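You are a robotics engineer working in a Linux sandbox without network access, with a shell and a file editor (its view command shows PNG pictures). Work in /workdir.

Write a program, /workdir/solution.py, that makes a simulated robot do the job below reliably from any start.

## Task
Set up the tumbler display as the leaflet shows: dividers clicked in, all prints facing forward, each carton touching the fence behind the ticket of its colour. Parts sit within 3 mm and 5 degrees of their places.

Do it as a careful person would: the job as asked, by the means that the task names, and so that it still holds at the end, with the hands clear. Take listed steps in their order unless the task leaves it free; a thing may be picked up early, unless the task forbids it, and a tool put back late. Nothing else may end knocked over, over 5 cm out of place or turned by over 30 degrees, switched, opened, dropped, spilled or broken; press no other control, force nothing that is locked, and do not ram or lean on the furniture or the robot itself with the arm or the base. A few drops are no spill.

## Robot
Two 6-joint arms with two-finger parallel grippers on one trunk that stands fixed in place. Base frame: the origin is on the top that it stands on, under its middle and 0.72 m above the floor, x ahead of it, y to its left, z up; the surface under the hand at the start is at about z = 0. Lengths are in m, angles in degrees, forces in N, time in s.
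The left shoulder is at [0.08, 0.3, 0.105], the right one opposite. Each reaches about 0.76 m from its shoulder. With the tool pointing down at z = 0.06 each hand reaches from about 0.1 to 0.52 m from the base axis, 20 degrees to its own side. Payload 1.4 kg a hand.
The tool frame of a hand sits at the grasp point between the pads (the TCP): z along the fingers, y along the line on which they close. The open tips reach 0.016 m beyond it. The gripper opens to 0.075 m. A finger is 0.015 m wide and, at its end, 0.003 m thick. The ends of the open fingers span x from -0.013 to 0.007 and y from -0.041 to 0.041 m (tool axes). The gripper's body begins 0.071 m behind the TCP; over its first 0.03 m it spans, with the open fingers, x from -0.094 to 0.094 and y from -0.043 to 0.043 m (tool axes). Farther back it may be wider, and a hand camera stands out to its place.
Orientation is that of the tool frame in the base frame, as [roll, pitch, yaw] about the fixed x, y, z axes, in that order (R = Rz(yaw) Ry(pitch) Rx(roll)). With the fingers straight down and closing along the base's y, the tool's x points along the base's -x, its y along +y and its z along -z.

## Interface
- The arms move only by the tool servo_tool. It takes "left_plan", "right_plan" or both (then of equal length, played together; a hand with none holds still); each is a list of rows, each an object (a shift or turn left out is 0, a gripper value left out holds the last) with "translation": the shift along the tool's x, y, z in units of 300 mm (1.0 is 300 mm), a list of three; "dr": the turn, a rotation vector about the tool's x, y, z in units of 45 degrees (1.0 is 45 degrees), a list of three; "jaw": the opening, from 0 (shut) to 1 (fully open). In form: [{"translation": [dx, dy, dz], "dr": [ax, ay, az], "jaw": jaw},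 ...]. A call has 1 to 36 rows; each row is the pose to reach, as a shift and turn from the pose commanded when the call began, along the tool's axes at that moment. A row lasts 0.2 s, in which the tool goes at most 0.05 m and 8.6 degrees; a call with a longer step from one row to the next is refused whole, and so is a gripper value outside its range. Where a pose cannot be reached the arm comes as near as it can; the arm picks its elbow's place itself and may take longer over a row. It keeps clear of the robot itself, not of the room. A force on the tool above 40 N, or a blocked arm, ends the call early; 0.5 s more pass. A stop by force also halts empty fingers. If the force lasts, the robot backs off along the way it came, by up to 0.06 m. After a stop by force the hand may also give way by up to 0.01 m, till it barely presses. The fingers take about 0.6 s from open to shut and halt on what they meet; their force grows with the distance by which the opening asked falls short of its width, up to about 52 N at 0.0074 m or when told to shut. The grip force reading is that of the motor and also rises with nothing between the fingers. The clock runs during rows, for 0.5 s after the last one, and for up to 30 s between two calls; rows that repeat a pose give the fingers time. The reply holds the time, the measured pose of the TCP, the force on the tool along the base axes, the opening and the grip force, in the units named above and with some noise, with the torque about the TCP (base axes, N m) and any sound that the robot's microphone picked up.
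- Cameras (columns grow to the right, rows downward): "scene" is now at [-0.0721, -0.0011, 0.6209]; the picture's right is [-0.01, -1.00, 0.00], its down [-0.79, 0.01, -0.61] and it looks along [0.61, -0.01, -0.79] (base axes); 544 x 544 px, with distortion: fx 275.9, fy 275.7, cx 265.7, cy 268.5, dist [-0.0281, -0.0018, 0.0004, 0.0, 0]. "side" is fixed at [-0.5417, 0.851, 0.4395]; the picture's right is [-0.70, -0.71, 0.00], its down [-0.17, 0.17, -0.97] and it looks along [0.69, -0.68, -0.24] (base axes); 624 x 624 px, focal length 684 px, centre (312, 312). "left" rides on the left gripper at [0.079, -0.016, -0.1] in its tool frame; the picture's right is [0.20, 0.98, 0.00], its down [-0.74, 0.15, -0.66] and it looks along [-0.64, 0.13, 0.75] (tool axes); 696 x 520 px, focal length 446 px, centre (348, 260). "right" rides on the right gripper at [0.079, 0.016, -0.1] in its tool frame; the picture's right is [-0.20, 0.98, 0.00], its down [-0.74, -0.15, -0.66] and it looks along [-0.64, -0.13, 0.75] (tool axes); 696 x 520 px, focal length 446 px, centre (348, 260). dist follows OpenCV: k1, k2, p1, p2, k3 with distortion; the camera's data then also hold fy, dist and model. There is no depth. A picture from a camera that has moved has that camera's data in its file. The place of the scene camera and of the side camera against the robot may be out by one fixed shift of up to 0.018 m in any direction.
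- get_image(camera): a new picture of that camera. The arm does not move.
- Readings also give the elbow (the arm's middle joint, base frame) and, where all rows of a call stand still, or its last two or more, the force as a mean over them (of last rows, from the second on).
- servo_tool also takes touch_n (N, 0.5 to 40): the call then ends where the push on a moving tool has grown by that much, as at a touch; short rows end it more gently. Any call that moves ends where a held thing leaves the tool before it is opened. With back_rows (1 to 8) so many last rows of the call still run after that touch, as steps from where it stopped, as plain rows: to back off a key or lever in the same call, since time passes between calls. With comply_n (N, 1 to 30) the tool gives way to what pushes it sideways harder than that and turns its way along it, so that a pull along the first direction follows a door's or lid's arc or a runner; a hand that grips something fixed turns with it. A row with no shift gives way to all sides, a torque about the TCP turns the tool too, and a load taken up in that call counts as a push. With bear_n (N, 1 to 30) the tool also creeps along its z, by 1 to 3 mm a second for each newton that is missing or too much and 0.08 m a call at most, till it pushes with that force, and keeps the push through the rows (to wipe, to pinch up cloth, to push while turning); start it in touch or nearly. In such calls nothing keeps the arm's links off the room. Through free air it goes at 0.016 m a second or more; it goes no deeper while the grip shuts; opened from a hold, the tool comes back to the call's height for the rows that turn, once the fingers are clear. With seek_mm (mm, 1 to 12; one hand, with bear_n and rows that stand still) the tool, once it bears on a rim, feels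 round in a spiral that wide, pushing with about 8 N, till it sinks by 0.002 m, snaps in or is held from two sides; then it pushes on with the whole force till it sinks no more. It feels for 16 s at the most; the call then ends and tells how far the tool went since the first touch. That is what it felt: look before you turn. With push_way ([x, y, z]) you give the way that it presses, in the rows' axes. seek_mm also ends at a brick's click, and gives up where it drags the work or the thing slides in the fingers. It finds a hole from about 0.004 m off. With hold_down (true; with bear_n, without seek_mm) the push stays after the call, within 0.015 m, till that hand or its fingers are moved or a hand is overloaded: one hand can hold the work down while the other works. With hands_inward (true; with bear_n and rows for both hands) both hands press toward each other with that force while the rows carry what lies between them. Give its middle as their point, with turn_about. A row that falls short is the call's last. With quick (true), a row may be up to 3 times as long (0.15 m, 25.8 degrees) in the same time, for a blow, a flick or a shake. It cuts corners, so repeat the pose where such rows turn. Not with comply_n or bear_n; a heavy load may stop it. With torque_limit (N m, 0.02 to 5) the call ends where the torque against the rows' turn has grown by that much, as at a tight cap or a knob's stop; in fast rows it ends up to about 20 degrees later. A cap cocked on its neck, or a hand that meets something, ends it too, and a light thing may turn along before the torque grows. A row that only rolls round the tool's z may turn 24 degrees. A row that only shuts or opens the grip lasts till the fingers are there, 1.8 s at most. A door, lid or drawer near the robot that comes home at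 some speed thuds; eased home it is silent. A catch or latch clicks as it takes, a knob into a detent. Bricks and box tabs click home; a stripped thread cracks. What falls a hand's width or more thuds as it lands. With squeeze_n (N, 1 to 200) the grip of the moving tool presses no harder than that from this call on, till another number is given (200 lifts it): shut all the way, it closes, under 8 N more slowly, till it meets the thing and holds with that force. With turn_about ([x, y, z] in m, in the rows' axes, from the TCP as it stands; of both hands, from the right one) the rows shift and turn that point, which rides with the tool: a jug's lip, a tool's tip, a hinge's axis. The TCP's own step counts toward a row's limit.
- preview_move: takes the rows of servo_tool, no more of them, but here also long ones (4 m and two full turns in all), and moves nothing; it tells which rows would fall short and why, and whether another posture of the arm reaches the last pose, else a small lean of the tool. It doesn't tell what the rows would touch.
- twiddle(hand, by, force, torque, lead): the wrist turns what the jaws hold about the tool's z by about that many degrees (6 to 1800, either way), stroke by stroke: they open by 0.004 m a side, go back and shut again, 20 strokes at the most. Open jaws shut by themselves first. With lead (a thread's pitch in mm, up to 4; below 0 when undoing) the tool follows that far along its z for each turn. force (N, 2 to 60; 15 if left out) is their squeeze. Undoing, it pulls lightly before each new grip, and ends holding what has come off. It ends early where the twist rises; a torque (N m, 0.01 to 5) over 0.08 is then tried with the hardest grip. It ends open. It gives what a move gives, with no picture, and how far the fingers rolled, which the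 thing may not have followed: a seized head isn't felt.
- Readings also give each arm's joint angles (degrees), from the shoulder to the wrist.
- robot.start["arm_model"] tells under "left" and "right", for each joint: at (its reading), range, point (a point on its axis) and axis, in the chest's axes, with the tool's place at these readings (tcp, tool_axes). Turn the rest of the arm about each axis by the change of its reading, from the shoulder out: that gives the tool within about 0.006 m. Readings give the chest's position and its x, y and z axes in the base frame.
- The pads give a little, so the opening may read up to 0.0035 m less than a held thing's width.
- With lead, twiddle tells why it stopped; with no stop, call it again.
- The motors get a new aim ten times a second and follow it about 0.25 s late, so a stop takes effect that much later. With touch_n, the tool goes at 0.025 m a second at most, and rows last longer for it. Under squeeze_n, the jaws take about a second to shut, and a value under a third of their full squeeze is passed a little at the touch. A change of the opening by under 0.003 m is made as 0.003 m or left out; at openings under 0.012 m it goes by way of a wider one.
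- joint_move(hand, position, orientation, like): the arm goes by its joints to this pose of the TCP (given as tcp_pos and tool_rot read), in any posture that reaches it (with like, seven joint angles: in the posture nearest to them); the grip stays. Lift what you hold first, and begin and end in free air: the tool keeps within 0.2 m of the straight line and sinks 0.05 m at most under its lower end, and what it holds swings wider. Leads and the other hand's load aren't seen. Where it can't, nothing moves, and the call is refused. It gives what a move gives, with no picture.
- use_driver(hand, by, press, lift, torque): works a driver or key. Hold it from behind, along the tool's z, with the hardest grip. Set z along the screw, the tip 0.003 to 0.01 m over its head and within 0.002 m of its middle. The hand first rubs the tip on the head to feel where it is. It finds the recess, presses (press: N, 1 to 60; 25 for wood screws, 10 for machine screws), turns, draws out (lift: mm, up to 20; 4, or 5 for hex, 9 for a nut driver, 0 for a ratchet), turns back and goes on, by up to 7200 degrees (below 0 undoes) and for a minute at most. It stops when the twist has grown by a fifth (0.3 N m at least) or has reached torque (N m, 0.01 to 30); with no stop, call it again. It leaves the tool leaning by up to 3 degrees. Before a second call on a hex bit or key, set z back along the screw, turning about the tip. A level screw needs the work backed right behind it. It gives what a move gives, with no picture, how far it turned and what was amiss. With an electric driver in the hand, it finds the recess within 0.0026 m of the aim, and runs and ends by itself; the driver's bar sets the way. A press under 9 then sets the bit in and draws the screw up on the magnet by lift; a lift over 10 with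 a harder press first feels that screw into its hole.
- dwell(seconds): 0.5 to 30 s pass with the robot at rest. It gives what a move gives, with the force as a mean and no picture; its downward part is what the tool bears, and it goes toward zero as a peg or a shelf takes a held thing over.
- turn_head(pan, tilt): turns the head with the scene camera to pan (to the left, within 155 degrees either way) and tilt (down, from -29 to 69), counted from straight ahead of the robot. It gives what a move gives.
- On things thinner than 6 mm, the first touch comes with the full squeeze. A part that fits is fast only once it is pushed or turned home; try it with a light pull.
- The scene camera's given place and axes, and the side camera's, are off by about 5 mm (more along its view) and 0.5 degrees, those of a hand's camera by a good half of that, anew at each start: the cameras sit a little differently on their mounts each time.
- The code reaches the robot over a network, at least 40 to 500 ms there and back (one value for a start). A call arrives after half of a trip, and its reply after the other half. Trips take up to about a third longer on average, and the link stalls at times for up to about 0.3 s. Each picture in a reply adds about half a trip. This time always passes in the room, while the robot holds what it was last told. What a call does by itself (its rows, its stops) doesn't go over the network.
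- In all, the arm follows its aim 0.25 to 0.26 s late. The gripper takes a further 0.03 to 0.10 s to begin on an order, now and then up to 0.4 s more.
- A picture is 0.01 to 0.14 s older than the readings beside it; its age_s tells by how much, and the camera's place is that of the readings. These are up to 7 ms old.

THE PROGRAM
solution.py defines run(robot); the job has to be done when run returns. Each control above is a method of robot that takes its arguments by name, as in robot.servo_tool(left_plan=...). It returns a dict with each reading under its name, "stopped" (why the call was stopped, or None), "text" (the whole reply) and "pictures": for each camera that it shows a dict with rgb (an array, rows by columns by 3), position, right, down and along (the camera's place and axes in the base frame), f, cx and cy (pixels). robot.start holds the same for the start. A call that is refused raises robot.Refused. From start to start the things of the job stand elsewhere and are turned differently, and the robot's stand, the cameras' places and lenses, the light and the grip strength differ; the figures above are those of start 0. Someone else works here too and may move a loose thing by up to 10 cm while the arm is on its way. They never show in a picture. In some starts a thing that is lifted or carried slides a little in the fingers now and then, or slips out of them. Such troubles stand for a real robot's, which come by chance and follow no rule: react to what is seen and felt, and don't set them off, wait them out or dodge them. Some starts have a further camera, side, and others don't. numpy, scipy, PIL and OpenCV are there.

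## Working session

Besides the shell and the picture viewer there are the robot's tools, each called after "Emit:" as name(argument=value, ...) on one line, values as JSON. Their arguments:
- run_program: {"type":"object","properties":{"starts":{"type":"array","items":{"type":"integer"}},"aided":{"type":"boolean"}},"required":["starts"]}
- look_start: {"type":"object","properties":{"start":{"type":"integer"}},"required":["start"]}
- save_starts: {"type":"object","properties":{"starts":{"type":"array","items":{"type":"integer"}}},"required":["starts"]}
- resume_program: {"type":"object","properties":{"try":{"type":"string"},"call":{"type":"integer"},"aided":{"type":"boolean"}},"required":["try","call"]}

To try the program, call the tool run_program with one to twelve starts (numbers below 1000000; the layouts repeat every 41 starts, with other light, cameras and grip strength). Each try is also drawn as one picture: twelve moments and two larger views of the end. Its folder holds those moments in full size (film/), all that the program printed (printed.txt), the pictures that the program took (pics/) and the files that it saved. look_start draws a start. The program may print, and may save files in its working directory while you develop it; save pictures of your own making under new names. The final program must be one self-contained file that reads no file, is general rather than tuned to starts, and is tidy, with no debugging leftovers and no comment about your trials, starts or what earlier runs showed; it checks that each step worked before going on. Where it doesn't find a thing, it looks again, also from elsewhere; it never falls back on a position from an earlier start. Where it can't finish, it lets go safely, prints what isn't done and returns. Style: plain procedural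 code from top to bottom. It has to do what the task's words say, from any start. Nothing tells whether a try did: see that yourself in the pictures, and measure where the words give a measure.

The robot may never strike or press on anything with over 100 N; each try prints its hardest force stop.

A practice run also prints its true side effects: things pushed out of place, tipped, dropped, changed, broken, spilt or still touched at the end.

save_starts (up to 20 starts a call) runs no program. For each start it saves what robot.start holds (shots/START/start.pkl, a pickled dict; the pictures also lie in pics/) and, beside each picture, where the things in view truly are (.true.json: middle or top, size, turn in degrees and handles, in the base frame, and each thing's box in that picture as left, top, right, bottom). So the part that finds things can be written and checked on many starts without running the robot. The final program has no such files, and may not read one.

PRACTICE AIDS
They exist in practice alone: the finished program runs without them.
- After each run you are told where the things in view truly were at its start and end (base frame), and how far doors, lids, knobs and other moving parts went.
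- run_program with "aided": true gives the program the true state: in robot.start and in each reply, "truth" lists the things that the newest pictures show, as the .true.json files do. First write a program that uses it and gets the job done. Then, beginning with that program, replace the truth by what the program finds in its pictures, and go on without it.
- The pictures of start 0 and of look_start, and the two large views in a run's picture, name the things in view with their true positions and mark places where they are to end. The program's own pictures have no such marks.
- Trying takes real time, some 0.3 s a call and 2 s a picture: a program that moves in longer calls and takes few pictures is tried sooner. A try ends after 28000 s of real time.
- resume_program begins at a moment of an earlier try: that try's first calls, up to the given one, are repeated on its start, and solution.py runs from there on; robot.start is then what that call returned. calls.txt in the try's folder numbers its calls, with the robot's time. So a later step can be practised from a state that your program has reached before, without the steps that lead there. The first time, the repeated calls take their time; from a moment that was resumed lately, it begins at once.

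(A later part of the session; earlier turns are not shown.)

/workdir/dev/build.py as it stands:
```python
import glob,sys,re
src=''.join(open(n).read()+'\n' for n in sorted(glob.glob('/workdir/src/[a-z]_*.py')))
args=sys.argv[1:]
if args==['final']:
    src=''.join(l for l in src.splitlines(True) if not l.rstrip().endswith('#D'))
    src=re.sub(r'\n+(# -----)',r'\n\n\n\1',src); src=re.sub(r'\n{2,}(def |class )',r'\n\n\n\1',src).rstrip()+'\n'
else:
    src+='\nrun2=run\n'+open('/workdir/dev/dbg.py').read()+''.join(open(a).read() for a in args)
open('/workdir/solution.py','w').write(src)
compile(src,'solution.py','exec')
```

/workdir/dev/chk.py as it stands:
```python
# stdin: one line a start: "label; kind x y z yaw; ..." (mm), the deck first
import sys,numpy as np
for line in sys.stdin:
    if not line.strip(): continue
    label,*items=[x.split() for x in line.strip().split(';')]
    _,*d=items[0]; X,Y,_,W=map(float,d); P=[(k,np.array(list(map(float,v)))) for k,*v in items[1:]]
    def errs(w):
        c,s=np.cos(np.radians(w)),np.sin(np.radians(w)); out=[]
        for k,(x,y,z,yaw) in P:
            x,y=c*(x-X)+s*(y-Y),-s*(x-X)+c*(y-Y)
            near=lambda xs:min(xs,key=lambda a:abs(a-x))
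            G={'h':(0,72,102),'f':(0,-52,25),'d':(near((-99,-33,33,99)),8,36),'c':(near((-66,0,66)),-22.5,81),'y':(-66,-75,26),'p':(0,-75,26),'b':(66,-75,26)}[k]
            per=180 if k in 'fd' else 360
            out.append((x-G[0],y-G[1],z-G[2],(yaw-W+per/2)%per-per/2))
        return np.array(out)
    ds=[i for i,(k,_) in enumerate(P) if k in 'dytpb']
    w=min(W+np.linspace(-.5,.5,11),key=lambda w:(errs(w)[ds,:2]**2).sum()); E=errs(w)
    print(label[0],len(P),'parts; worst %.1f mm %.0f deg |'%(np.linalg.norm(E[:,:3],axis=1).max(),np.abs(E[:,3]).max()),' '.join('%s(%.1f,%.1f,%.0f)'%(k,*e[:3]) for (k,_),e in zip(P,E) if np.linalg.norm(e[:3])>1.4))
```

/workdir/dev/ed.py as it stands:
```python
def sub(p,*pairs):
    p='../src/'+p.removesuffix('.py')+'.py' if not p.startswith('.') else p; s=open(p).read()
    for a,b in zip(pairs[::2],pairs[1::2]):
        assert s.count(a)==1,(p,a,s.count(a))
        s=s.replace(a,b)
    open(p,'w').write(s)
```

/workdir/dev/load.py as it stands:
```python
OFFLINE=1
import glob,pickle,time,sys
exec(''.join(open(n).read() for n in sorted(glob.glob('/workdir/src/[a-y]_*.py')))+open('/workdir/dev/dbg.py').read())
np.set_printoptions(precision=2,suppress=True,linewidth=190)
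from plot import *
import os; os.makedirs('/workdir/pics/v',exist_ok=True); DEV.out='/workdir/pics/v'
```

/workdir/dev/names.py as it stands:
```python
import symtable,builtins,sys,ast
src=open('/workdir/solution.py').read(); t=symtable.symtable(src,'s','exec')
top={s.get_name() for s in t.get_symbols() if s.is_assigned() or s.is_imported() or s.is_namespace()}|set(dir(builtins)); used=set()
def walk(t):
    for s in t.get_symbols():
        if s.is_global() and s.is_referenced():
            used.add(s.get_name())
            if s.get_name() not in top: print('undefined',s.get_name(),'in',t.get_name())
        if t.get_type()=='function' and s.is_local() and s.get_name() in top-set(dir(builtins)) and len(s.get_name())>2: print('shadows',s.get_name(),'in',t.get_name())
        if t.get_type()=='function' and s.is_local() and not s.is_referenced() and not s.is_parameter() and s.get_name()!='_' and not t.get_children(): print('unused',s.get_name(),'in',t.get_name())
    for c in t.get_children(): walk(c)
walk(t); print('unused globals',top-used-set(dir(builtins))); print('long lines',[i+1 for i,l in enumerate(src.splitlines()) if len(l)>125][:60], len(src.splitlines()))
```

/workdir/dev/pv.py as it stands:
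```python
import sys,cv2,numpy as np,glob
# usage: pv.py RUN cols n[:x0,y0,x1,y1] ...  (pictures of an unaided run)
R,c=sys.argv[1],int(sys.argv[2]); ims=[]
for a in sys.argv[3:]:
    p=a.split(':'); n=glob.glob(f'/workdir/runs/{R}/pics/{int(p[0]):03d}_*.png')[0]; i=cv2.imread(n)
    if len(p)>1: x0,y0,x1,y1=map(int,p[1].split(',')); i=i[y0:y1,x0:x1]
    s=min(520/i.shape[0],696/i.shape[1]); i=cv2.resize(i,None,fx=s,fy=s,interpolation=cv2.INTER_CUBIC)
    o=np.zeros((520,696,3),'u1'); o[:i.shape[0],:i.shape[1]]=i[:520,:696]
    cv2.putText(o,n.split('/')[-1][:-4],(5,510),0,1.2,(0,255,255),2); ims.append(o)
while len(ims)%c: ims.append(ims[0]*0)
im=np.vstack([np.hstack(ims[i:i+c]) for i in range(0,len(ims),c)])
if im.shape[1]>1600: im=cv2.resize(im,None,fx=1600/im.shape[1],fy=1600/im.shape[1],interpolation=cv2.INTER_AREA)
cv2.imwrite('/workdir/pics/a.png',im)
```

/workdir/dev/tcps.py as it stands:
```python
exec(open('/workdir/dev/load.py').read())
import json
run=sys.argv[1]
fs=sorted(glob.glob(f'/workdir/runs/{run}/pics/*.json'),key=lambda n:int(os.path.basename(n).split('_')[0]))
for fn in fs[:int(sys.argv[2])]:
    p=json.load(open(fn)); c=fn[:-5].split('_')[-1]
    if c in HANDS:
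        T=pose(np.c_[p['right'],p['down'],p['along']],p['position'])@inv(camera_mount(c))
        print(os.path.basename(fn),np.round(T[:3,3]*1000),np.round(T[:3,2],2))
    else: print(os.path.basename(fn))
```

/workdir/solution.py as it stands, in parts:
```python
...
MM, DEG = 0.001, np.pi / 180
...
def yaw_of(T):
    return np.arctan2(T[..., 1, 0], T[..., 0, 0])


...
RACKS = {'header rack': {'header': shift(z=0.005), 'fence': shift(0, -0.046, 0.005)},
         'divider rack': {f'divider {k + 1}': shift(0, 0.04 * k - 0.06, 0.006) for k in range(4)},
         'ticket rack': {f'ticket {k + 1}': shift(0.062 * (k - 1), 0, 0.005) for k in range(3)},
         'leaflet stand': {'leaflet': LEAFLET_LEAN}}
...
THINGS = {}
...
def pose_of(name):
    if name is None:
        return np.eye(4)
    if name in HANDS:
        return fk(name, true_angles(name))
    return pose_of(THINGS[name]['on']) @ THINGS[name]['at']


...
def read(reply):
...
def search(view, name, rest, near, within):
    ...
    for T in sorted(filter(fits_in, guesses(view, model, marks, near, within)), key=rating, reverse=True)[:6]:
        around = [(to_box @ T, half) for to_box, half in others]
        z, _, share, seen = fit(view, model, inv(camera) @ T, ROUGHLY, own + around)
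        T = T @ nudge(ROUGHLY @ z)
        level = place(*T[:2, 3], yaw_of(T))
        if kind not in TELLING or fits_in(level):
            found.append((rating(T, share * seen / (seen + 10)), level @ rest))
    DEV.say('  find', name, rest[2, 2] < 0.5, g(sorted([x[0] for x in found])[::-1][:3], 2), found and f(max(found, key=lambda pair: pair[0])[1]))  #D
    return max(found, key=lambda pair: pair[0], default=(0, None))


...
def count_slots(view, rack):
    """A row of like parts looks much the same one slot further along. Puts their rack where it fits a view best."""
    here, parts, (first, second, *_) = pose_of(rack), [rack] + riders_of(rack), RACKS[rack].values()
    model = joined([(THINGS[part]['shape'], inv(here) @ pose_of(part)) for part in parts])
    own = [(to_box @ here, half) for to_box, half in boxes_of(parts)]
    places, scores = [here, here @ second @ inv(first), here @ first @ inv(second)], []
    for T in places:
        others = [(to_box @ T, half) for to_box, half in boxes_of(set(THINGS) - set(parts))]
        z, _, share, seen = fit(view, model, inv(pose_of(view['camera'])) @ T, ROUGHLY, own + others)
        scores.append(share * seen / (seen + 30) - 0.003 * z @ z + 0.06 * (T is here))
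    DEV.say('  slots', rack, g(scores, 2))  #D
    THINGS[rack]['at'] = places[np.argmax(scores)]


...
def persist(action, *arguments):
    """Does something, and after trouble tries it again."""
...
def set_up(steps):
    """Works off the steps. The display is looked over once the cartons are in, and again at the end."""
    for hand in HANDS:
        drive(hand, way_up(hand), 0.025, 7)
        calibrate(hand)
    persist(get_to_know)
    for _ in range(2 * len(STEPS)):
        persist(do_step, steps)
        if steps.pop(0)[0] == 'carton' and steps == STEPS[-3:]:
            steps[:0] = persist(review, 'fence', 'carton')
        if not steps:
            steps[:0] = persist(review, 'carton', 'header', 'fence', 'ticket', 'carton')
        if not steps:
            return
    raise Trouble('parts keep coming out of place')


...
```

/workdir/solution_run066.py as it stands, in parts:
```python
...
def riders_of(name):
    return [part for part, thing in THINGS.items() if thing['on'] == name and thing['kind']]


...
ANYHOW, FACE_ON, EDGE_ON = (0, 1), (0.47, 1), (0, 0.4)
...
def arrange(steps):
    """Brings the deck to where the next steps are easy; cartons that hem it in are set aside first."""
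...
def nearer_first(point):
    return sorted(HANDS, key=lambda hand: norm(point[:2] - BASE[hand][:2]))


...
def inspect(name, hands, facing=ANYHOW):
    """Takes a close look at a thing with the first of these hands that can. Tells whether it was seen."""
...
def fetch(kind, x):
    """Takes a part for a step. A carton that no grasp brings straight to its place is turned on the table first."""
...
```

View /workdir/runs/066_start3025/film.png

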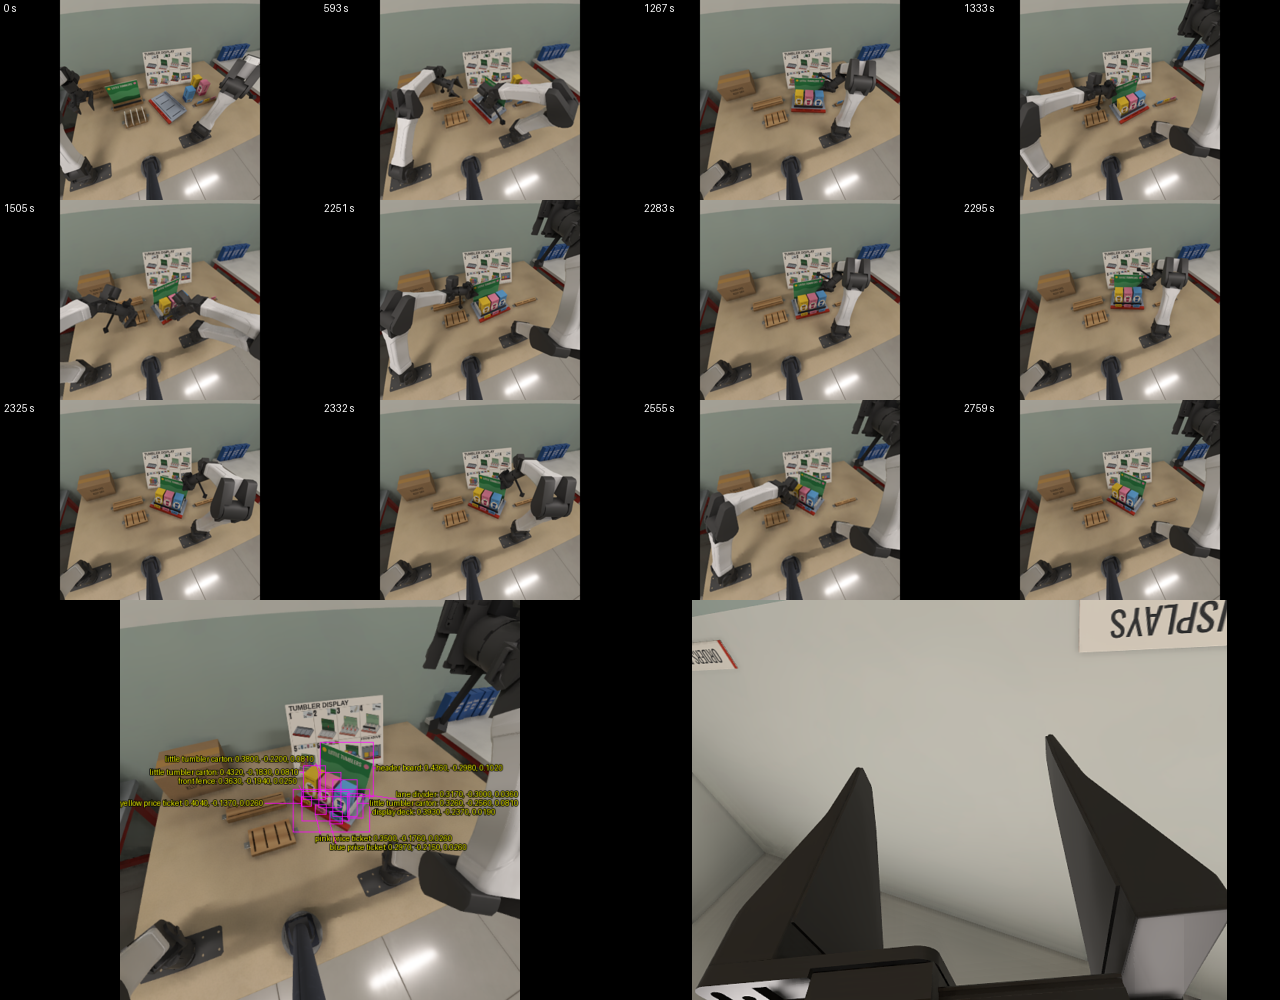

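```bash
cd /workdir; python3 dev/pv.py 066_start3025 3 2144 2146 2148 2150 2152 2154
```

```text
(no output)
```

View /workdir/pics/a.png

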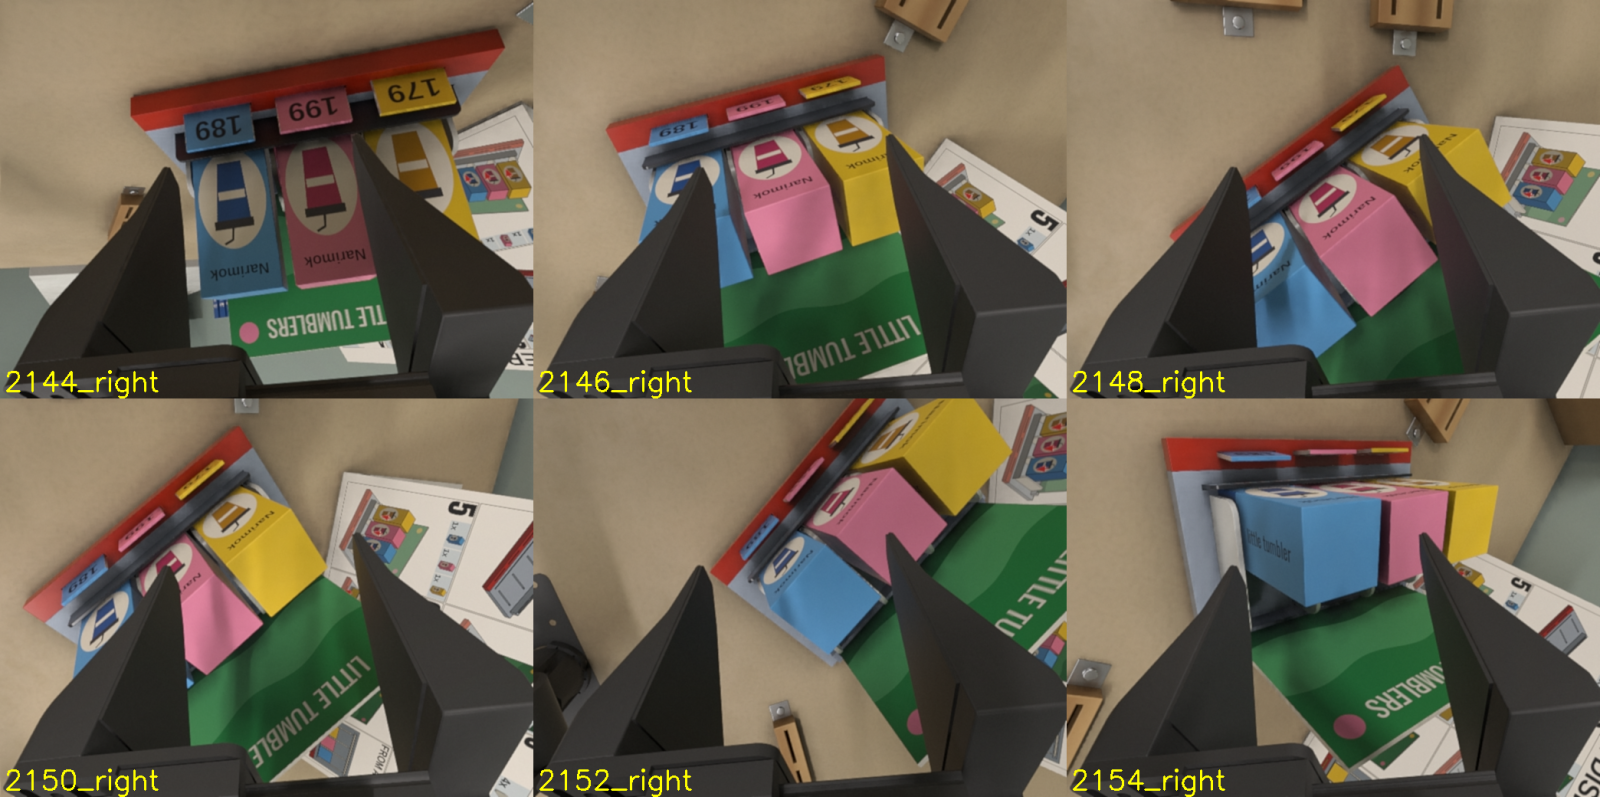

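```bash
cd /workdir/dev; python3 build.py final; python3 names.py | grep -v 'shadows\|unused . \|unused .* in '; python3 wrap.py; cd ..; cp solution.py solution_run067.py; python3 - <<'E'
s=open('/workdir/solution.py').read()
s=s.replace("    THINGS[rack]['at'] = places[np.argmax(scores)]\n","    print(rack, here[:3,3], scores)\n    THINGS[rack]['at'] = places[np.argmax(scores)]\n")
s=s.replace("    persist(get_to_know)\n","    persist(get_to_know)\n    print({n: pose_of(n)[:3,3].round(3) for n in RACKS})\n    return\n")
s=s.replace("    return max(found, key=lambda pair: pair[0], default=(0, None))","    print(name, [(round(r,2), T[:2,3].round(3), round(yaw_of(T)/DEG)) for r,T in found])\n    return max(found, key=lambda pair: pair[0], default=(0, None))")
open('/workdir/solution.py','w').write(s)
E
```

```text
unused globals {'_', 'grasp_set', 'pinch_set', 'run'}
long lines [] 2798
LEFT
```

Emit:
run_program(starts=[3022], aided=true)

```text
start 3022: the program ran to its end; ended at 54 s after 21 calls; force stops 0; side effects: none; picture: runs/068_start3022/film.png
truly, at the start (base frame, m): display deck middle [0.323, -0.032, 0.019], turned -3.0 degrees; front fence middle [0.438, 0.3, 0.023], turned -90.0 degrees; header board middle [0.484, 0.3, 0.1], turned -90.0 degrees; little tumbler carton middle [0.489, -0.298, 0.063], turned 109.0 degrees; yellow price ticket middle [0.27, -0.28, 0.024], turned -90.0 degrees; little tumbler carton middle [0.34, -0.402, 0.063], turned 64.0 degrees; pink price ticket middle [0.27, -0.342, 0.024], turned -90.0 degrees; little tumbler carton middle [0.413, -0.211, 0.063], turned 88.0 degrees; blue price ticket middle [0.27, -0.218, 0.024], turned -90.0 degrees; lane divider middle [0.31, 0.33, 0.034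], turned -90.0 degrees; lane divider middle [0.31, 0.29, 0.034], turned -90.0 degrees; lane divider middle [0.31, 0.25, 0.034], turned -90.0 degrees; lane divider middle [0.31, 0.21, 0.034], turned -90.0 degrees; leaflet middle [0.666, -0.153, 0.133], turned -93.0 degrees
truly, at the end (base frame, m): display deck middle [0.323, -0.032, 0.019], turned -3.0 degrees; front fence middle [0.438, 0.3, 0.023], turned -90.0 degrees; header board middle [0.484, 0.3, 0.1], turned -90.0 degrees; little tumbler carton middle [0.489, -0.298, 0.063], turned 109.0 degrees; yellow price ticket middle [0.27, -0.28, 0.024], turned -90.0 degrees; little tumbler carton middle [0.34, -0.402, 0.063], turned 64.0 degrees; pink price ticket middle [0.27, -0.342, 0.024], turned -90.0 degrees; little tumbler carton middle [0.413, -0.211, 0.063], turned 88.0 degrees; blue price ticket middle [0.27, -0.218, 0.024], turned -90.0 degrees; lane divider middle [0.31, 0.33, 0.034], turned -90.0 degrees; lane divider middle [0.31, 0.29, 0.034], turned -90.0 degrees; lane divider middle [0.31, 0.25, 0.034], turned -90.0 degrees; lane divider middle [0.31, 0.21, 0.034], turned -90.0 degrees
rray([ 0.567, -0.156]), -94), (np.float64(0.6), array([ 0.566, -0.155]), -94), (np.float64(0.47), array([ 0.575, -0.055]), -92)]
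deck [(np.float64(0.76), array([ 0.316, -0.04 ]), -3), (np.float64(0.76), array([ 0.317, -0.04 ]), -3), (np.float64(0.76), array([ 0.315, -0.04 ]), -3), (np.float64(0.76), array([ 0.316, -0.04 ]), -3), (np.float64(0.76), array([ 0.318, -0.041]), -3), (np.float64(0.76), array([ 0.316, -0.04 ]), -3)]
divider rack [(np.float64(0.62), array([0.302, 0.264]), 180), (np.float64(0.65), array([0.302, 0.264]), 0), (np.float64(0.43), array([0.302, 0.304]), 0), (np.float64(0.65), array([0.301, 0.263]), 0), (np.float64(0.44), array([0.302, 0.225]), 0), (np.float64(0.43), array([0.303, 0.304]), 179)]
yellow carton [(np.float64(0.53), array([ 0.484, -0.303]), -68), (np.float64(0.53), array([ 0.484, -0.304]), -158), (np.float64(0.51), array([ 0.483, -0.303]), 23), (np.float64(0.53), array([ 0.484, -0.304]), 112), (np.float64(0.52), array([ 0.481, -0.303]), 115), (np.float64(0.48), array([ 0.484, -0.303]), -74)]
pink carton [(np.float64(0.69), array([ 0.334, -0.41 ]), -118), (np.float64(0.69), array([ 0.333, -0.41 ]), 62), (np.float64(0.69), array([ 0.334, -0.41 ]), -28), (np.float64(0.69), array([ 0.333, -0.41 ]), 152), (np.float64(0.68), array([ 0.334, -0.411]), 153), (np.float64(0.69), array([ 0.333, -0.409]), -118)]
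blue carton [(np.float64(0.63), array([ 0.405, -0.22 ]), 90), (np.float64(0.63), array([ 0.405, -0.22 ]), 0), (np.float64(0.62), array([ 0.405, -0.219]), -91), (np.float64(0.62), array([ 0.405, -0.219]), 179), (np.float64(0.58), array([ 0.406, -0.22 ]), -89), (np.float64(0.58), array([ 0.406, -0.22 ]), -179)]
ticket rack [(np.float64(0.57), array([ 0.264, -0.29 ]), 91), (np.float64(0.57), array([ 0.264, -0.29 ]), -89), (np.float64(0.56), array([ 0.265, -0.291]), -89), (np.float64(0.58), array([ 0.263, -0.289]), -89), (np.float64(0.57), array([ 0.264, -0.289]), 91), (np.float64(0.56), array([ 0.265, -0.291]), 91)]
divider rack [3.05957288e-01 2.72202813e-01 1.43355922e-06] [np.float64(0.8715173761401673), np.float64(0.684963133775953), np.float64(0.5737869270974683)]
ticket rack [ 2.69870722e-01 -2.79752276e-01 -6.25570510e-07] [np.float64(0.8567215015965672), np.float64(0.558846275685481), np.float64(0.6493908133699205)]
{'header rack': array([ 0.482,  0.303, -0.   ]), 'divider rack': array([0.309, 0.274, 0.   ]), 'ticket rack': array([ 0.27, -0.28, -0.  ]), 'leaflet stand': array([ 0.571, -0.145, -0.   ])}
The display is set up.
```

```bash
cd /workdir/dev; python3 - <<'E'
from ed import sub
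sub('l_survey', '''def count_slots(view, rack):
''', '''def full_row(name):
    """Tells whether this is a rack with a row of like parts that are all still there."""
    return len(riders_of(name)) == len(RACKS.get(name, ())) > 2


def count_slots(view, rack):
''', '''                if len(riders_of(base or name)) == len(RACKS.get(base or name, ())) > 2:
''', '''                if full_row(base or name):
''', '''def read_tickets():
''', '''def inspect_rack(name):
    hands = nearer_first(pose_of(name)[:3, 3])
    if not inspect(name, hands, FACE_ON if name == 'ticket rack' else ANYHOW):
        inspect(name, hands[::-1])


def read_tickets():
''', '''        hands = nearer_first(pose_of(name)[:3, 3])
        if not inspect(name, hands, FACE_ON if name == 'ticket rack' else ANYHOW):
            inspect(name, hands[::-1])
    read_tickets()''', '''        inspect_rack(name)
    read_tickets()''')
sub('m_steps', '''        arrange(steps)
        fetch(kind, x)
''', '''        arrange(steps)
        if full_row(kind + ' rack'):
            inspect_rack(kind + ' rack')
        fetch(kind, x)
''')
E
python3 build.py final; python3 names.py | grep -v 'shadows\|unused . \|unused .* in '; python3 wrap.py; cd ..; cp solution.py solution_run069.py; rm solution_run067.py; cp -r src src_bak21; diff solution_run066.py solution.py; grep -n "def best_grasp" -B32 -A14 src/g_grasps.py; grep -n "def parked" -A16 src/e_motion.py
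```

```text
unused globals {'_', 'pinch_set', 'run', 'grasp_set'}
long lines [] 2809
LEFT
1040a1041,1042
> # The likely errors of a pose on the table that is only roughly known.
> ROUGHLY = np.diag([8 * MM, 8 * MM, 3 * MM, 1 * DEG, 1 * DEG, 7 * DEG])
1184d1185
<         spread = np.diag([8 * MM, 8 * MM, 3 * MM, 1 * DEG, 1 * DEG, 7 * DEG])
1186,1187c1187,1188
<         z, _, share, seen = fit(view, model, inv(camera) @ T, spread, own + around)
<         T = T @ nudge(spread @ z)
---
>         z, _, share, seen = fit(view, model, inv(camera) @ T, ROUGHLY, own + around)
>         T = T @ nudge(ROUGHLY @ z)
2504a2506,2523
> def full_row(name):
>     """Tells whether this is a rack with a row of like parts that are all still there."""
>     return len(riders_of(name)) == len(RACKS.get(name, ())) > 2
> 
> 
> def count_slots(view, rack):
>     """A row of like parts looks much the same one slot further along. Puts their rack where it fits a view best."""
>     here, parts, (first, second, *_) = pose_of(rack), [rack] + riders_of(rack), RACKS[rack].values()
>     model = joined([(THINGS[part]['shape'], inv(here) @ pose_of(part)) for part in parts])
>     own = [(to_box @ here, half) for to_box, half in boxes_of(parts)]
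>     places, scores = [here, here @ second @ inv(first), here @ first @ inv(second)], []
>     for T in places:
>         others = [(to_box @ T, half) for to_box, half in boxes_of(set(THINGS) - set(parts))]
>         z, _, share, seen = fit(view, model, inv(pose_of(view['camera'])) @ T, ROUGHLY, own + others)
>         scores.append(share * seen / (seen + 30) - 0.008 * z @ z + 0.03 * (T is here))
>     THINGS[rack]['at'] = places[np.argmax(scores)]
> 
> 
2514a2534,2535
>                 if full_row(base or name):
>                     count_slots(take_view(hand), base or name)
2519a2541,2546
> def inspect_rack(name):
>     hands = nearer_first(pose_of(name)[:3, 3])
>     if not inspect(name, hands, FACE_ON if name == 'ticket rack' else ANYHOW):
>         inspect(name, hands[::-1])
> 
> 
2541,2543c2568
<         hands = nearer_first(pose_of(name)[:3, 3])
<         if not inspect(name, hands, FACE_ON if name == 'ticket rack' else ANYHOW):
<             inspect(name, hands[::-1])
---
>         inspect_rack(name)
2660a2686,2687
>         if full_row(kind + ' rack'):
>             inspect_rack(kind + ' rack')
120-    if press and some.any():
121-        aim = q[0, some] - press * jacobian(hand, q[0, some])[:, 2] / STIFFNESS
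122-        room = clearance(hand, aim, hand_balls(hand, 0)[FINGERS:], ROOM[1:], False) / 0.015
123-        score[some] = np.minimum(score[some], np.minimum(slack(aim - ARMS[hand]['bias']) / 10 + 0.2, room))
124-    if boxes and some.any():
125-        balls = hand_balls(hand, opening)
126-        body = clearance(hand, q[:, some], balls[FINGERS:], boxes, False, leeway) / 0.015
127-        fingers = (gap(carry(poses[:, some], balls[:FINGERS, :3]), balls[:FINGERS, 3], boxes) + 0.002) / 0.005
128-        score[some] = np.minimum(score[some], np.minimum(body, fingers).min(0))
129-    return score
130-
131-
132-def ease_to_take(hand, kind, T, boxes):
133-    """How easily a hand takes a thing at T, for each grasp. For a ticket, it may come close to the arm's own base."""
134-    poses = taking(kind, T)
135-    if kind != 'ticket':
136-        return ease(hand, poses, HANDLING[kind]['opening'], boxes)
137-    room = off_base(hand, poses[0], NARROW) + 0.008 + 0.008 * (np.abs(GRASPS[kind][0][:, 0, 3]) > 0.02)
138-    return np.minimum(ease(hand, poses, HANDLING[kind]['opening'], boxes, leeway=0.012), room / 0.02)
139-
140-
141-def grasp_scores(name, sources, places):
142-    """For each hand, each pair of a source and a place, and each grasp: how well it brings a part there."""
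143-    kind = THINGS[name]['kind']
144-    boxes, how = obstacles(name), HANDLING[kind]
145-    both = np.array([np.minimum(ease_to_take(hand, kind, sources[:, None], boxes),
146-                                ease(hand, setting(kind, places[:, None]), how['loose'], boxes, PRESS.get(kind)))
147-                     for hand in HANDS])
148-    tried = THINGS[name].setdefault('tried', np.zeros((2, 1, both.shape[-1])))
149-    return np.where(both > 0, np.sqrt(np.abs(both)) - 0.5 * GRASPS[kind][1] - tried, -np.inf)
150-
151-
152:def best_grasp(name, places):
153-    """The score, hand, grasp and place with which a part gets most easily to one of these places (base frame)."""
154-    scores = grasp_scores(name, pose_of(name)[None], places)
155-    hand, k, grasp = np.unravel_index(scores.argmax(), scores.shape)
156-    return scores.max(), HANDS[hand], grasp, k
157-
297:def parked(hand):
298-    return np.abs(true_angles(hand) - PARKED[hand]).max() < 10 * DEG
299-
300-
301-def park(hand):
302-    if not parked(hand):
303-        travel(hand, PARKED[hand])
```

Emit:
run_program(starts=[3027,3028,3029,3030,3031])

```text
start 3027: the program ran to its end; ended at 2164 s after 1510 calls; force stops 0; side effects: none; picture: runs/069_start3027/film.png
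truly, at the start (base frame, m): display deck middle [0.284, -0.245, 0.019], turned 26.0 degrees; front fence middle [0.338, 0.05, 0.023], turned -90.0 degrees; header board middle [0.384, 0.05, 0.1], turned -90.0 degrees; little tumbler carton middle [0.395, -0.479, 0.063], turned 84.0 degrees; yellow price ticket middle [0.17, -0.53, 0.024], turned -90.0 degrees; little tumbler carton middle [0.315, -0.547, 0.063], turned -84.0 degrees; pink price ticket middle [0.17, -0.592, 0.024], turned -90.0 degrees; little tumbler carton middle [0.297, -0.449, 0.063], turned -120.0 degrees; blue price ticket middle [0.17, -0.468, 0.024], turned -90.0 degrees; lane divider middle [0.21, 0.08, 0.034], turned -90.0 degrees; lane divider middle [0.21, 0.04, 0.034], turned -90.0 degrees; lane divider middle [0.21, 0.0, 0.034], turned -90.0 degrees; lane divider middle [0.21, -0.04, 0.034], turned -90.0 degrees; tumbler shipping case middle [0.6, 0.26, 0.068], turned -87.0 degrees; leaflet middle [0.584, -0.414, 0.133], turned -95.0 degrees
truly, at the end (base frame, m): display deck middle [0.318, -0.237, 0.019], turned 7.0 degrees; front fence middle [0.324, -0.29, 0.025], turned -173.0 degrees; header board middle [0.31, -0.166, 0.102], turned 7.0 degrees; little tumbler carton middle [0.255, -0.268, 0.081], turned 7.0 degrees; yellow price ticket middle [0.262, -0.32, 0.026], turned 7.0 degrees; little tumbler carton middle [0.319, -0.26, 0.081], turned 7.0 degrees; pink price ticket middle [0.328, -0.313, 0.026], turned 7.0 degrees; little tumbler carton middle [0.386, -0.252, 0.081], turned 7.0 degrees; blue price ticket middle [0.392, -0.305, 0.026], turned 7.0 degrees; lane divider middle [0.219, -0.241, 0.036], turned 7.0 degrees; lane divider middle [0.284, -0.233, 0.036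], turned 7.0 degrees; lane divider middle [0.416, -0.218, 0.036], turned -173.0 degrees; lane divider middle [0.35, -0.226, 0.036], turned -173.0 degrees
Trouble: the yellow carton does not sit right
Trouble: the fence is not where it was
Trouble: the fence is not where it was
Trouble: the fence is not where it was
The display is set up.

start 3028: the program ran to its end; ended at 2592 s after 1427 calls; force stops 0; side effects: none; picture: runs/069_start3028/film.png
truly, at the start (base frame, m): display deck middle [0.274, 0.004, 0.019], turned -47.0 degrees; front fence middle [0.438, 0.3, 0.023], turned -90.0 degrees; header board middle [0.484, 0.3, 0.1], turned -90.0 degrees; little tumbler carton middle [0.488, -0.163, 0.063], turned -74.0 degrees; yellow price ticket middle [0.27, -0.28, 0.024], turned -90.0 degrees; little tumbler carton middle [0.368, -0.403, 0.063], turned 111.0 degrees; pink price ticket middle [0.27, -0.342, 0.024], turned -90.0 degrees; little tumbler carton middle [0.408, -0.246, 0.063], turned 91.0 degrees; blue price ticket middle [0.27, -0.218, 0.024], turned -90.0 degrees; lane divider middle [0.31, 0.33, 0.034], turned -90.0 degrees; lane divider middle [0.31, 0.29, 0.034], turned -90.0 degrees; lane divider middle [0.31, 0.25, 0.034], turned -90.0 degrees; lane divider middle [0.31, 0.21, 0.034], turned -90.0 degrees; leaflet middle [0.693, -0.087, 0.133], turned -87.0 degrees
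truly, at the end (base frame, m): display deck middle [0.356, 0.001, 0.019], turned -108.0 degrees; front fence middle [0.306, 0.018, 0.025], turned -108.0 degrees; header board middle [0.423, -0.02, 0.102], turned -108.0 degrees; little tumbler carton middle [0.355, 0.07, 0.081], turned -108.0 degrees; yellow price ticket middle [0.305, 0.088, 0.026], turned -108.0 degrees; little tumbler carton middle [0.334, 0.007, 0.081], turned -108.0 degrees; pink price ticket middle [0.285, 0.025, 0.026], turned -108.0 degrees; little tumbler carton middle [0.314, -0.055, 0.081], turned -108.0 degrees; blue price ticket middle [0.264, -0.039, 0.026], turned -108.0 degrees; lane divider middle [0.333, -0.096, 0.036], turned -108.0 degrees; lane divider middle [0.353, -0.033, 0.036], turned -108.0 degrees; lane divider middle [0.374, 0.03, 0.036], turned -108.0 degrees; lane divider middle [0.394, 0.092, 0.036], turned -108.0 degrees
The display is set up.

start 3029: the program ran to its end; ended at 1705 s after 1112 calls; force stops 1, the hardest at 40 N; side effects: none; picture: runs/069_start3029/film.png
truly, at the start (base frame, m): display deck middle [0.307, 0.02, 0.019], turned -29.0 degrees; front fence middle [0.438, 0.3, 0.023], turned -90.0 degrees; header board middle [0.484, 0.3, 0.1], turned -90.0 degrees; little tumbler carton middle [0.379, -0.29, 0.063], turned 89.0 degrees; yellow price ticket middle [0.27, -0.28, 0.024], turned -90.0 degrees; little tumbler carton middle [0.456, -0.308, 0.063], turned -7.0 degrees; pink price ticket middle [0.27, -0.342, 0.024], turned -90.0 degrees; little tumbler carton middle [0.44, -0.174, 0.063], turned 72.0 degrees; blue price ticket middle [0.27, -0.218, 0.024], turned -90.0 degrees; lane divider middle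 [0.31, 0.33, 0.034], turned -90.0 degrees; lane divider middle [0.31, 0.29, 0.034], turned -90.0 degrees; lane divider middle [0.31, 0.25, 0.034], turned -90.0 degrees; lane divider middle [0.31, 0.21, 0.034], turned -90.0 degrees; leaflet middle [0.649, -0.041, 0.133], turned -102.0 degrees
truly, at the end (base frame, m): display deck middle [0.306, -0.004, 0.019], turned -110.0 degrees; front fence middle [0.257, 0.014, 0.025], turned -110.0 degrees; header board middle [0.375, -0.029, 0.102], turned -110.0 degrees; little tumbler carton middle [0.306, 0.066, 0.081], turned -110.0 degrees; yellow price ticket middle [0.257, 0.083, 0.026], turned -110.0 degrees; little tumbler carton middle [0.284, 0.004, 0.081], turned -110.0 degrees; pink price ticket middle [0.234, 0.021, 0.026], turned -110.0 degrees; little tumbler carton middle [0.262, -0.059, 0.081], turned -110.0 degrees; blue price ticket middle [0.212, -0.041, 0.026], turned -110.0 degrees; lane divider middle [0.28, -0.1, 0.036], turned -109.0 degrees; lane divider middle [0.302, -0.038, 0.036], turned -110.0 degrees; lane divider middle [0.346, 0.086, 0.036], turned -110.0 degrees; lane divider middle [0.324, 0.024, 0.036], turned -110.0 degrees
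The display is set up.

start 3030: the program ran to its end; ended at 896 s after 493 calls; force stops 0; side effects: none; picture: runs/069_start3030/film.png
truly, at the start (base frame, m): display deck middle [0.323, -0.242, 0.019], turned -25.0 degrees; front fence middle [0.338, 0.05, 0.023], turned -90.0 degrees; header board middle [0.384, 0.05, 0.1], turned -90.0 degrees; little tumbler carton middle [0.391, -0.479, 0.063], turned 114.0 degrees; yellow price ticket middle [0.17, -0.53, 0.024], turned -90.0 degrees; little tumbler carton middle [0.317, -0.59, 0.063], turned 107.0 degrees; pink price ticket middle [0.17, -0.592, 0.024], turned -90.0 degrees; little tumbler carton middle [0.269, -0.428, 0.063], turned 116.0 degrees; blue price ticket middle [0.17, -0.468, 0.024], turned -90.0 degrees; lane divider middle [0.21, 0.08, 0.034], turned -90.0 degrees; lane divider middle [0.21, 0.04, 0.034], turned -90.0 degrees; lane divider middle [0.21, 0.0, 0.034], turned -90.0 degrees; lane divider middle [0.21, -0.04, 0.034], turned -90.0 degrees; leaflet middle [0.602, -0.349, 0.133], turned -94.0 degrees; tumbler shipping case middle [0.6, 0.26, 0.068], turned -87.0 degrees
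truly, at the end (base frame, m): display deck middle [0.304, -0.263, 0.019], turned -126.0 degrees; front fence middle [0.338, 0.05, 0.023], turned -90.0 degrees; header board middle [0.36, -0.303, 0.102], turned -126.0 degrees; little tumbler carton middle [0.468, -0.459, 0.063], turned -166.0 degrees; yellow price ticket middle [0.17, -0.53, 0.024], turned -90.0 degrees; little tumbler carton middle [0.317, -0.59, 0.063], turned 107.0 degrees; pink price ticket middle [0.17, -0.592, 0.024], turned -90.0 degrees; little tumbler carton middle [0.422, -0.586, 0.063], turned 128.0 degrees; blue price ticket middle [0.17, -0.468, 0.024], turned -90.0 degrees; lane divider middle [0.21, 0.08, 0.034], turned -90.0 degrees; lane divider middle [0.21, 0.04, 0.034], turned -90.0 degrees; lane divider middle [0.21, 0.0, 0.034], turned -90.0 degrees; lane divider middle [0.21, -0.04, 0.034], turned -90.0 degrees
Trouble: the divider rack is nowhere to be seen
Trouble: the arm did not get there
Trouble: no hand can bring the divider 1 to its place
Trouble: no hand can bring the divider 1 to its place
Trouble: no hand can bring the divider 1 to its place
Trouble: no hand can bring the divider 1 to its place
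Trouble: no hand can bring the divider 1 to its place
Trouble: no hand can bring the divider 1 to its place
Trouble: no hand can bring the divider 1 to its place
Trouble: no hand can bring the divider 1 to its place
Not done: the divider at -99 mm, the divider at -33 mm, the divider at 33 mm, the divider at 99 mm, the fence at 0 mm, the carton at -66 mm, the carton at 0 mm, the carton at 66 mm, the ticket at -66 mm, the ticket at 0 mm, the ticket at 66 mm (no hand can bring the divider 1 to its place).

start 3031: the program ran to its end; ended at 2486 s after 1460 calls; force stops 0; side effects: none; picture: runs/069_start3031/film.png
truly, at the start (base frame, m): display deck middle [0.317, 0.002, 0.019], turned 20.0 degrees; front fence middle [0.438, 0.3, 0.023], turned -90.0 degrees; header board middle [0.484, 0.3, 0.1], turned -90.0 degrees; little tumbler carton middle [0.524, -0.292, 0.063], turned 88.0 degrees; yellow price ticket middle [0.27, -0.28, 0.024], turned -90.0 degrees; little tumbler carton middle [0.382, -0.323, 0.063], turned 50.0 degrees; pink price ticket middle [0.27, -0.342, 0.024], turned -90.0 degrees; little tumbler carton middle [0.474, -0.187, 0.063], turned -6.0 degrees; blue price ticket middle [0.27, -0.218, 0.024], turned -90.0 degrees; lane divider middle [0.31, 0.33, 0.034], turned -90.0 degrees; lane divider middle [0.31, 0.29, 0.034], turned -90.0 degrees; lane divider middle [0.31, 0.25, 0.034], turned -90.0 degrees; lane divider middle [0.31, 0.21, 0.034], turned -90.0 degrees; leaflet middle [0.668, -0.007, 0.133], turned -78.0 degrees
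truly, at the end (base frame, m): display deck middle [0.365, -0.021, 0.019], turned -123.0 degrees; front fence middle [0.32, 0.008, 0.025], turned -123.0 degrees; header board middle [0.426, -0.06, 0.102], turned -123.0 degrees; little tumbler carton middle [0.38, 0.046, 0.081], turned -123.0 degrees; yellow price ticket middle [0.337, 0.076, 0.026], turned -123.0 degrees; little tumbler carton middle [0.345, -0.01, 0.081], turned -123.0 degrees; pink price ticket middle [0.301, 0.019, 0.026], turned -123.0 degrees; little tumbler carton middle [0.31, -0.065, 0.081], turned -123.0 degrees; blue price ticket middle [0.265, -0.036, 0.026], turned -123.0 degrees; lane divider middle [0.318, -0.109, 0.036], turned -123.0 degrees; lane divider middle [0.354, -0.053, 0.036], turned -123.0 degrees; lane divider middle [0.425, 0.058, 0.036], turned -123.0 degrees; lane divider middle [0.389, 0.003, 0.036], turned -122.0 degrees
Trouble: the header does not find its slot
The display is set up.
```

```bash
cd /workdir; python3 dev/chk.py <<'E'
3027; D 318 -237 19 7; f 324 -290 25 -173; h 310 -166 102 7; c 255 -268 81 7; y 262 -320 26 7; c 319 -260 81 7; p 328 -313 26 7; c 386 -252 81 7; b 392 -305 26 7; d 219 -241 36 7; d 284 -233 36 7; d 416 -218 36 -173; d 350 -226 36 -173
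3028; D 356 1 19 -108; f 306 18 25 -108; h 423 -20 102 -108; c 355 70 81 -108; y 305 88 26 -108; c 334 7 81 -108; p 285 25 26 -108; c 314 -55 81 -108; b 264 -39 26 -108; d 333 -96 36 -108; d 353 -33 36 -108; d 374 30 36 -108; d 394 92 36 -108
3029; D 306 -4 19 -110; f 257 14 25 -110; h 375 -29 102 -110; c 306 66 81 -110; y 257 83 26 -110; c 284 4 81 -110; p 234 21 26 -110; c 262 -59 81 -110; b 212 -41 26 -110; d 280 -100 36 -109; d 302 -38 36 -110; d 346 86 36 -110; d 324 24 36 -110
3031; D 365 -21 19 -123; f 320 8 25 -123; h 426 -60 102 -123; c 380 46 81 -123; y 337 76 26 -123; c 345 -10 81 -123; p 301 19 26 -123; c 310 -65 81 -123; b 265 -36 26 -123; d 318 -109 36 -123; d 354 -53 36 -123; d 425 58 36 -123; d 389 3 36 -122
E
python3 dev/tcps.py 069_start3030 60; python3 dev/tcps.py 069_start3030 900 | tail -25
```

```text
3027 12 parts; worst 2.0 mm 0 deg | c(-1.7,-0.5,0) p(1.1,-1.6,0)
3028 12 parts; worst 2.0 mm 0 deg | h(-0.9,-1.8,0)
3029 12 parts; worst 1.5 mm 1 deg | h(0.5,1.4,0)
3031 12 parts; worst 1.8 mm 1 deg | f(-0.2,-1.5,0) c(1.5,-1.0,0) c(1.5,-0.3,0)
000_left.json [396. 296. 111.] [-0.02 -0.   -1.  ]
000_scene.json
000_side.json
000_right.json [ 397. -297.  119.] [-0.04  0.   -1.  ]
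002_left.json [281. 404. 516.] [0.9  0.43 0.01]
005_right.json [ 281. -404.  518.] [ 0.91 -0.42  0.02]
006_scene.json
009_scene.json
013_scene.json
015_scene.json
017_left.json [335. 216. 380.] [ 0.56 -0.57 -0.6 ]
022_right.json [ 273. -113.  408.] [ 0.51  0.59 -0.63]
026_left.json [244. 119. 345.] [ 0.48 -0.47 -0.74]
033_left.json [ 66. 124. 276.] [ 0.25 -0.62 -0.74]
038_left.json [ 91. 595. 118.] [ 0.83  0.03 -0.56]
042_right.json [   6. -579.  139.] [ 0.25 -0.17 -0.95]
046_left.json [ 22. 484. 167.] [-0.01  0.19 -0.98]
050_right.json [  85. -540.  117.] [ 0.46 -0.05 -0.89]
055_right.json [ 395. -370.  286.] [ 0.67 -0.46 -0.58]
059_left.json [ 48. 584. 173.] [ 0.12  0.11 -0.99]
063_right.json [ 278. -512.  285.] [ 0.7  -0.23 -0.67]
067_right.json [  25. -554.   81.] [ 0.2   0.24 -0.95]
069_scene.json
070_scene.json
072_scene.json
075_scene.json
077_scene.json
079_right.json [ 66. -93. 276.] [ 0.11  0.53 -0.84]
083_left.json [196.  62. 342.] [ 0.24 -0.59 -0.77]
088_right.json [  24. -133.  313.] [-0.22  0.74 -0.64]
092_right.json [186. -67. 344.] [ 0.25  0.6  -0.76]
096_right.json [277. 225. 295.] [ 0.09  0.86 -0.51]
099_right.json [145. -61. 318.] [-0.24  0.77 -0.59]
103_right.json [ 144. -125.  248.] [ 0.29  0.4  -0.87]
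106_right.json [ 172. -102.  318.] [ 0.04  0.84 -0.54]
110_right.json [ 185. -102.  302.] [ 0.05  0.91 -0.42]
114_right.json [175. -87. 297.] [ 0.11  0.61 -0.79]
117_right.json [  27. -558.  118.] [ 0.18  0.01 -0.98]
124_scene.json
125_scene.json
127_scene.json
130_scene.json
133_right.json [ 207. -207.   85.] [ 0.12 -0.06 -0.99]
136_right.json [  56. -150.  195.] [ 0.02  0.46 -0.89]
137_right.json [  56. -150.  194.] [ 0.02  0.45 -0.89]
141_right.json [ 381. -197.  124.] [ 0.43  0.83 -0.35]
143_right.json [ 125. -509.   86.] [ 0.66 -0.2  -0.73]
144_right.json [ 125. -509.   86.] [ 0.66 -0.2  -0.73]
145_scene.json
146_scene.json
148_right.json [ 262. -405.  180.] [ 0.17 -0.33 -0.93]
150_right.json [ 259. -403.  152.] [ 0.16 -0.33 -0.93]
152_right.json [ 267. -415.  119.] [ 0.15 -0.34 -0.93]
156_right.json [ 271. -428.  113.] [ 0.14 -0.33 -0.93]
158_right.json [ 426. -584.  123.] [ 0.22 -0.3  -0.93]
159_scene.json
164_right.json [ 409. -565.  148.] [ 0.21 -0.3  -0.93]
165_scene.json
166_scene.json
169_right.json [ 384. -462.  178.] [ 0.14 -0.35 -0.93]
467_scene.json
468_scene.json
470_right.json [ 469. -427.  176.] [ 0.17 -0.56 -0.81]
472_right.json [ 463. -438.  143.] [ 0.16 -0.58 -0.8 ]
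474_right.json [ 467. -460.  113.] [ 0.16 -0.58 -0.8 ]
478_right.json [ 472. -481.  109.] [ 0.16 -0.58 -0.8 ]
480_right.json [ 469. -473.  118.] [ 0.6   0.02 -0.8 ]
481_scene.json
486_right.json [ 435. -474.  142.] [ 0.62  0.01 -0.78]
487_scene.json
491_right.json [ 275. -129.   83.] [ 0.03  0.83 -0.55]
492_right.json [ 275. -129.   83.] [ 0.03  0.83 -0.55]
494_scene.json
495_scene.json
496_scene.json
498_right.json [ 417. -456.  170.] [ 0.49  0.04 -0.87]
500_right.json [ 440. -474.  148.] [ 0.49  0.03 -0.87]
502_right.json [ 458. -474.  114.] [ 0.49  0.03 -0.87]
506_right.json [ 474. -474.  111.] [ 0.49  0.02 -0.87]
508_right.json [ 468. -458.  121.] [ 0.48  0.14 -0.87]
509_scene.json
514_right.json [ 436. -466.  144.] [ 0.49  0.14 -0.86]
515_scene.json
519_right.json [ 125. -155.  176.] [ 0.02  0.3  -0.95]
520_right.json [ 125. -155.  176.] [ 0.02  0.3  -0.95]
```

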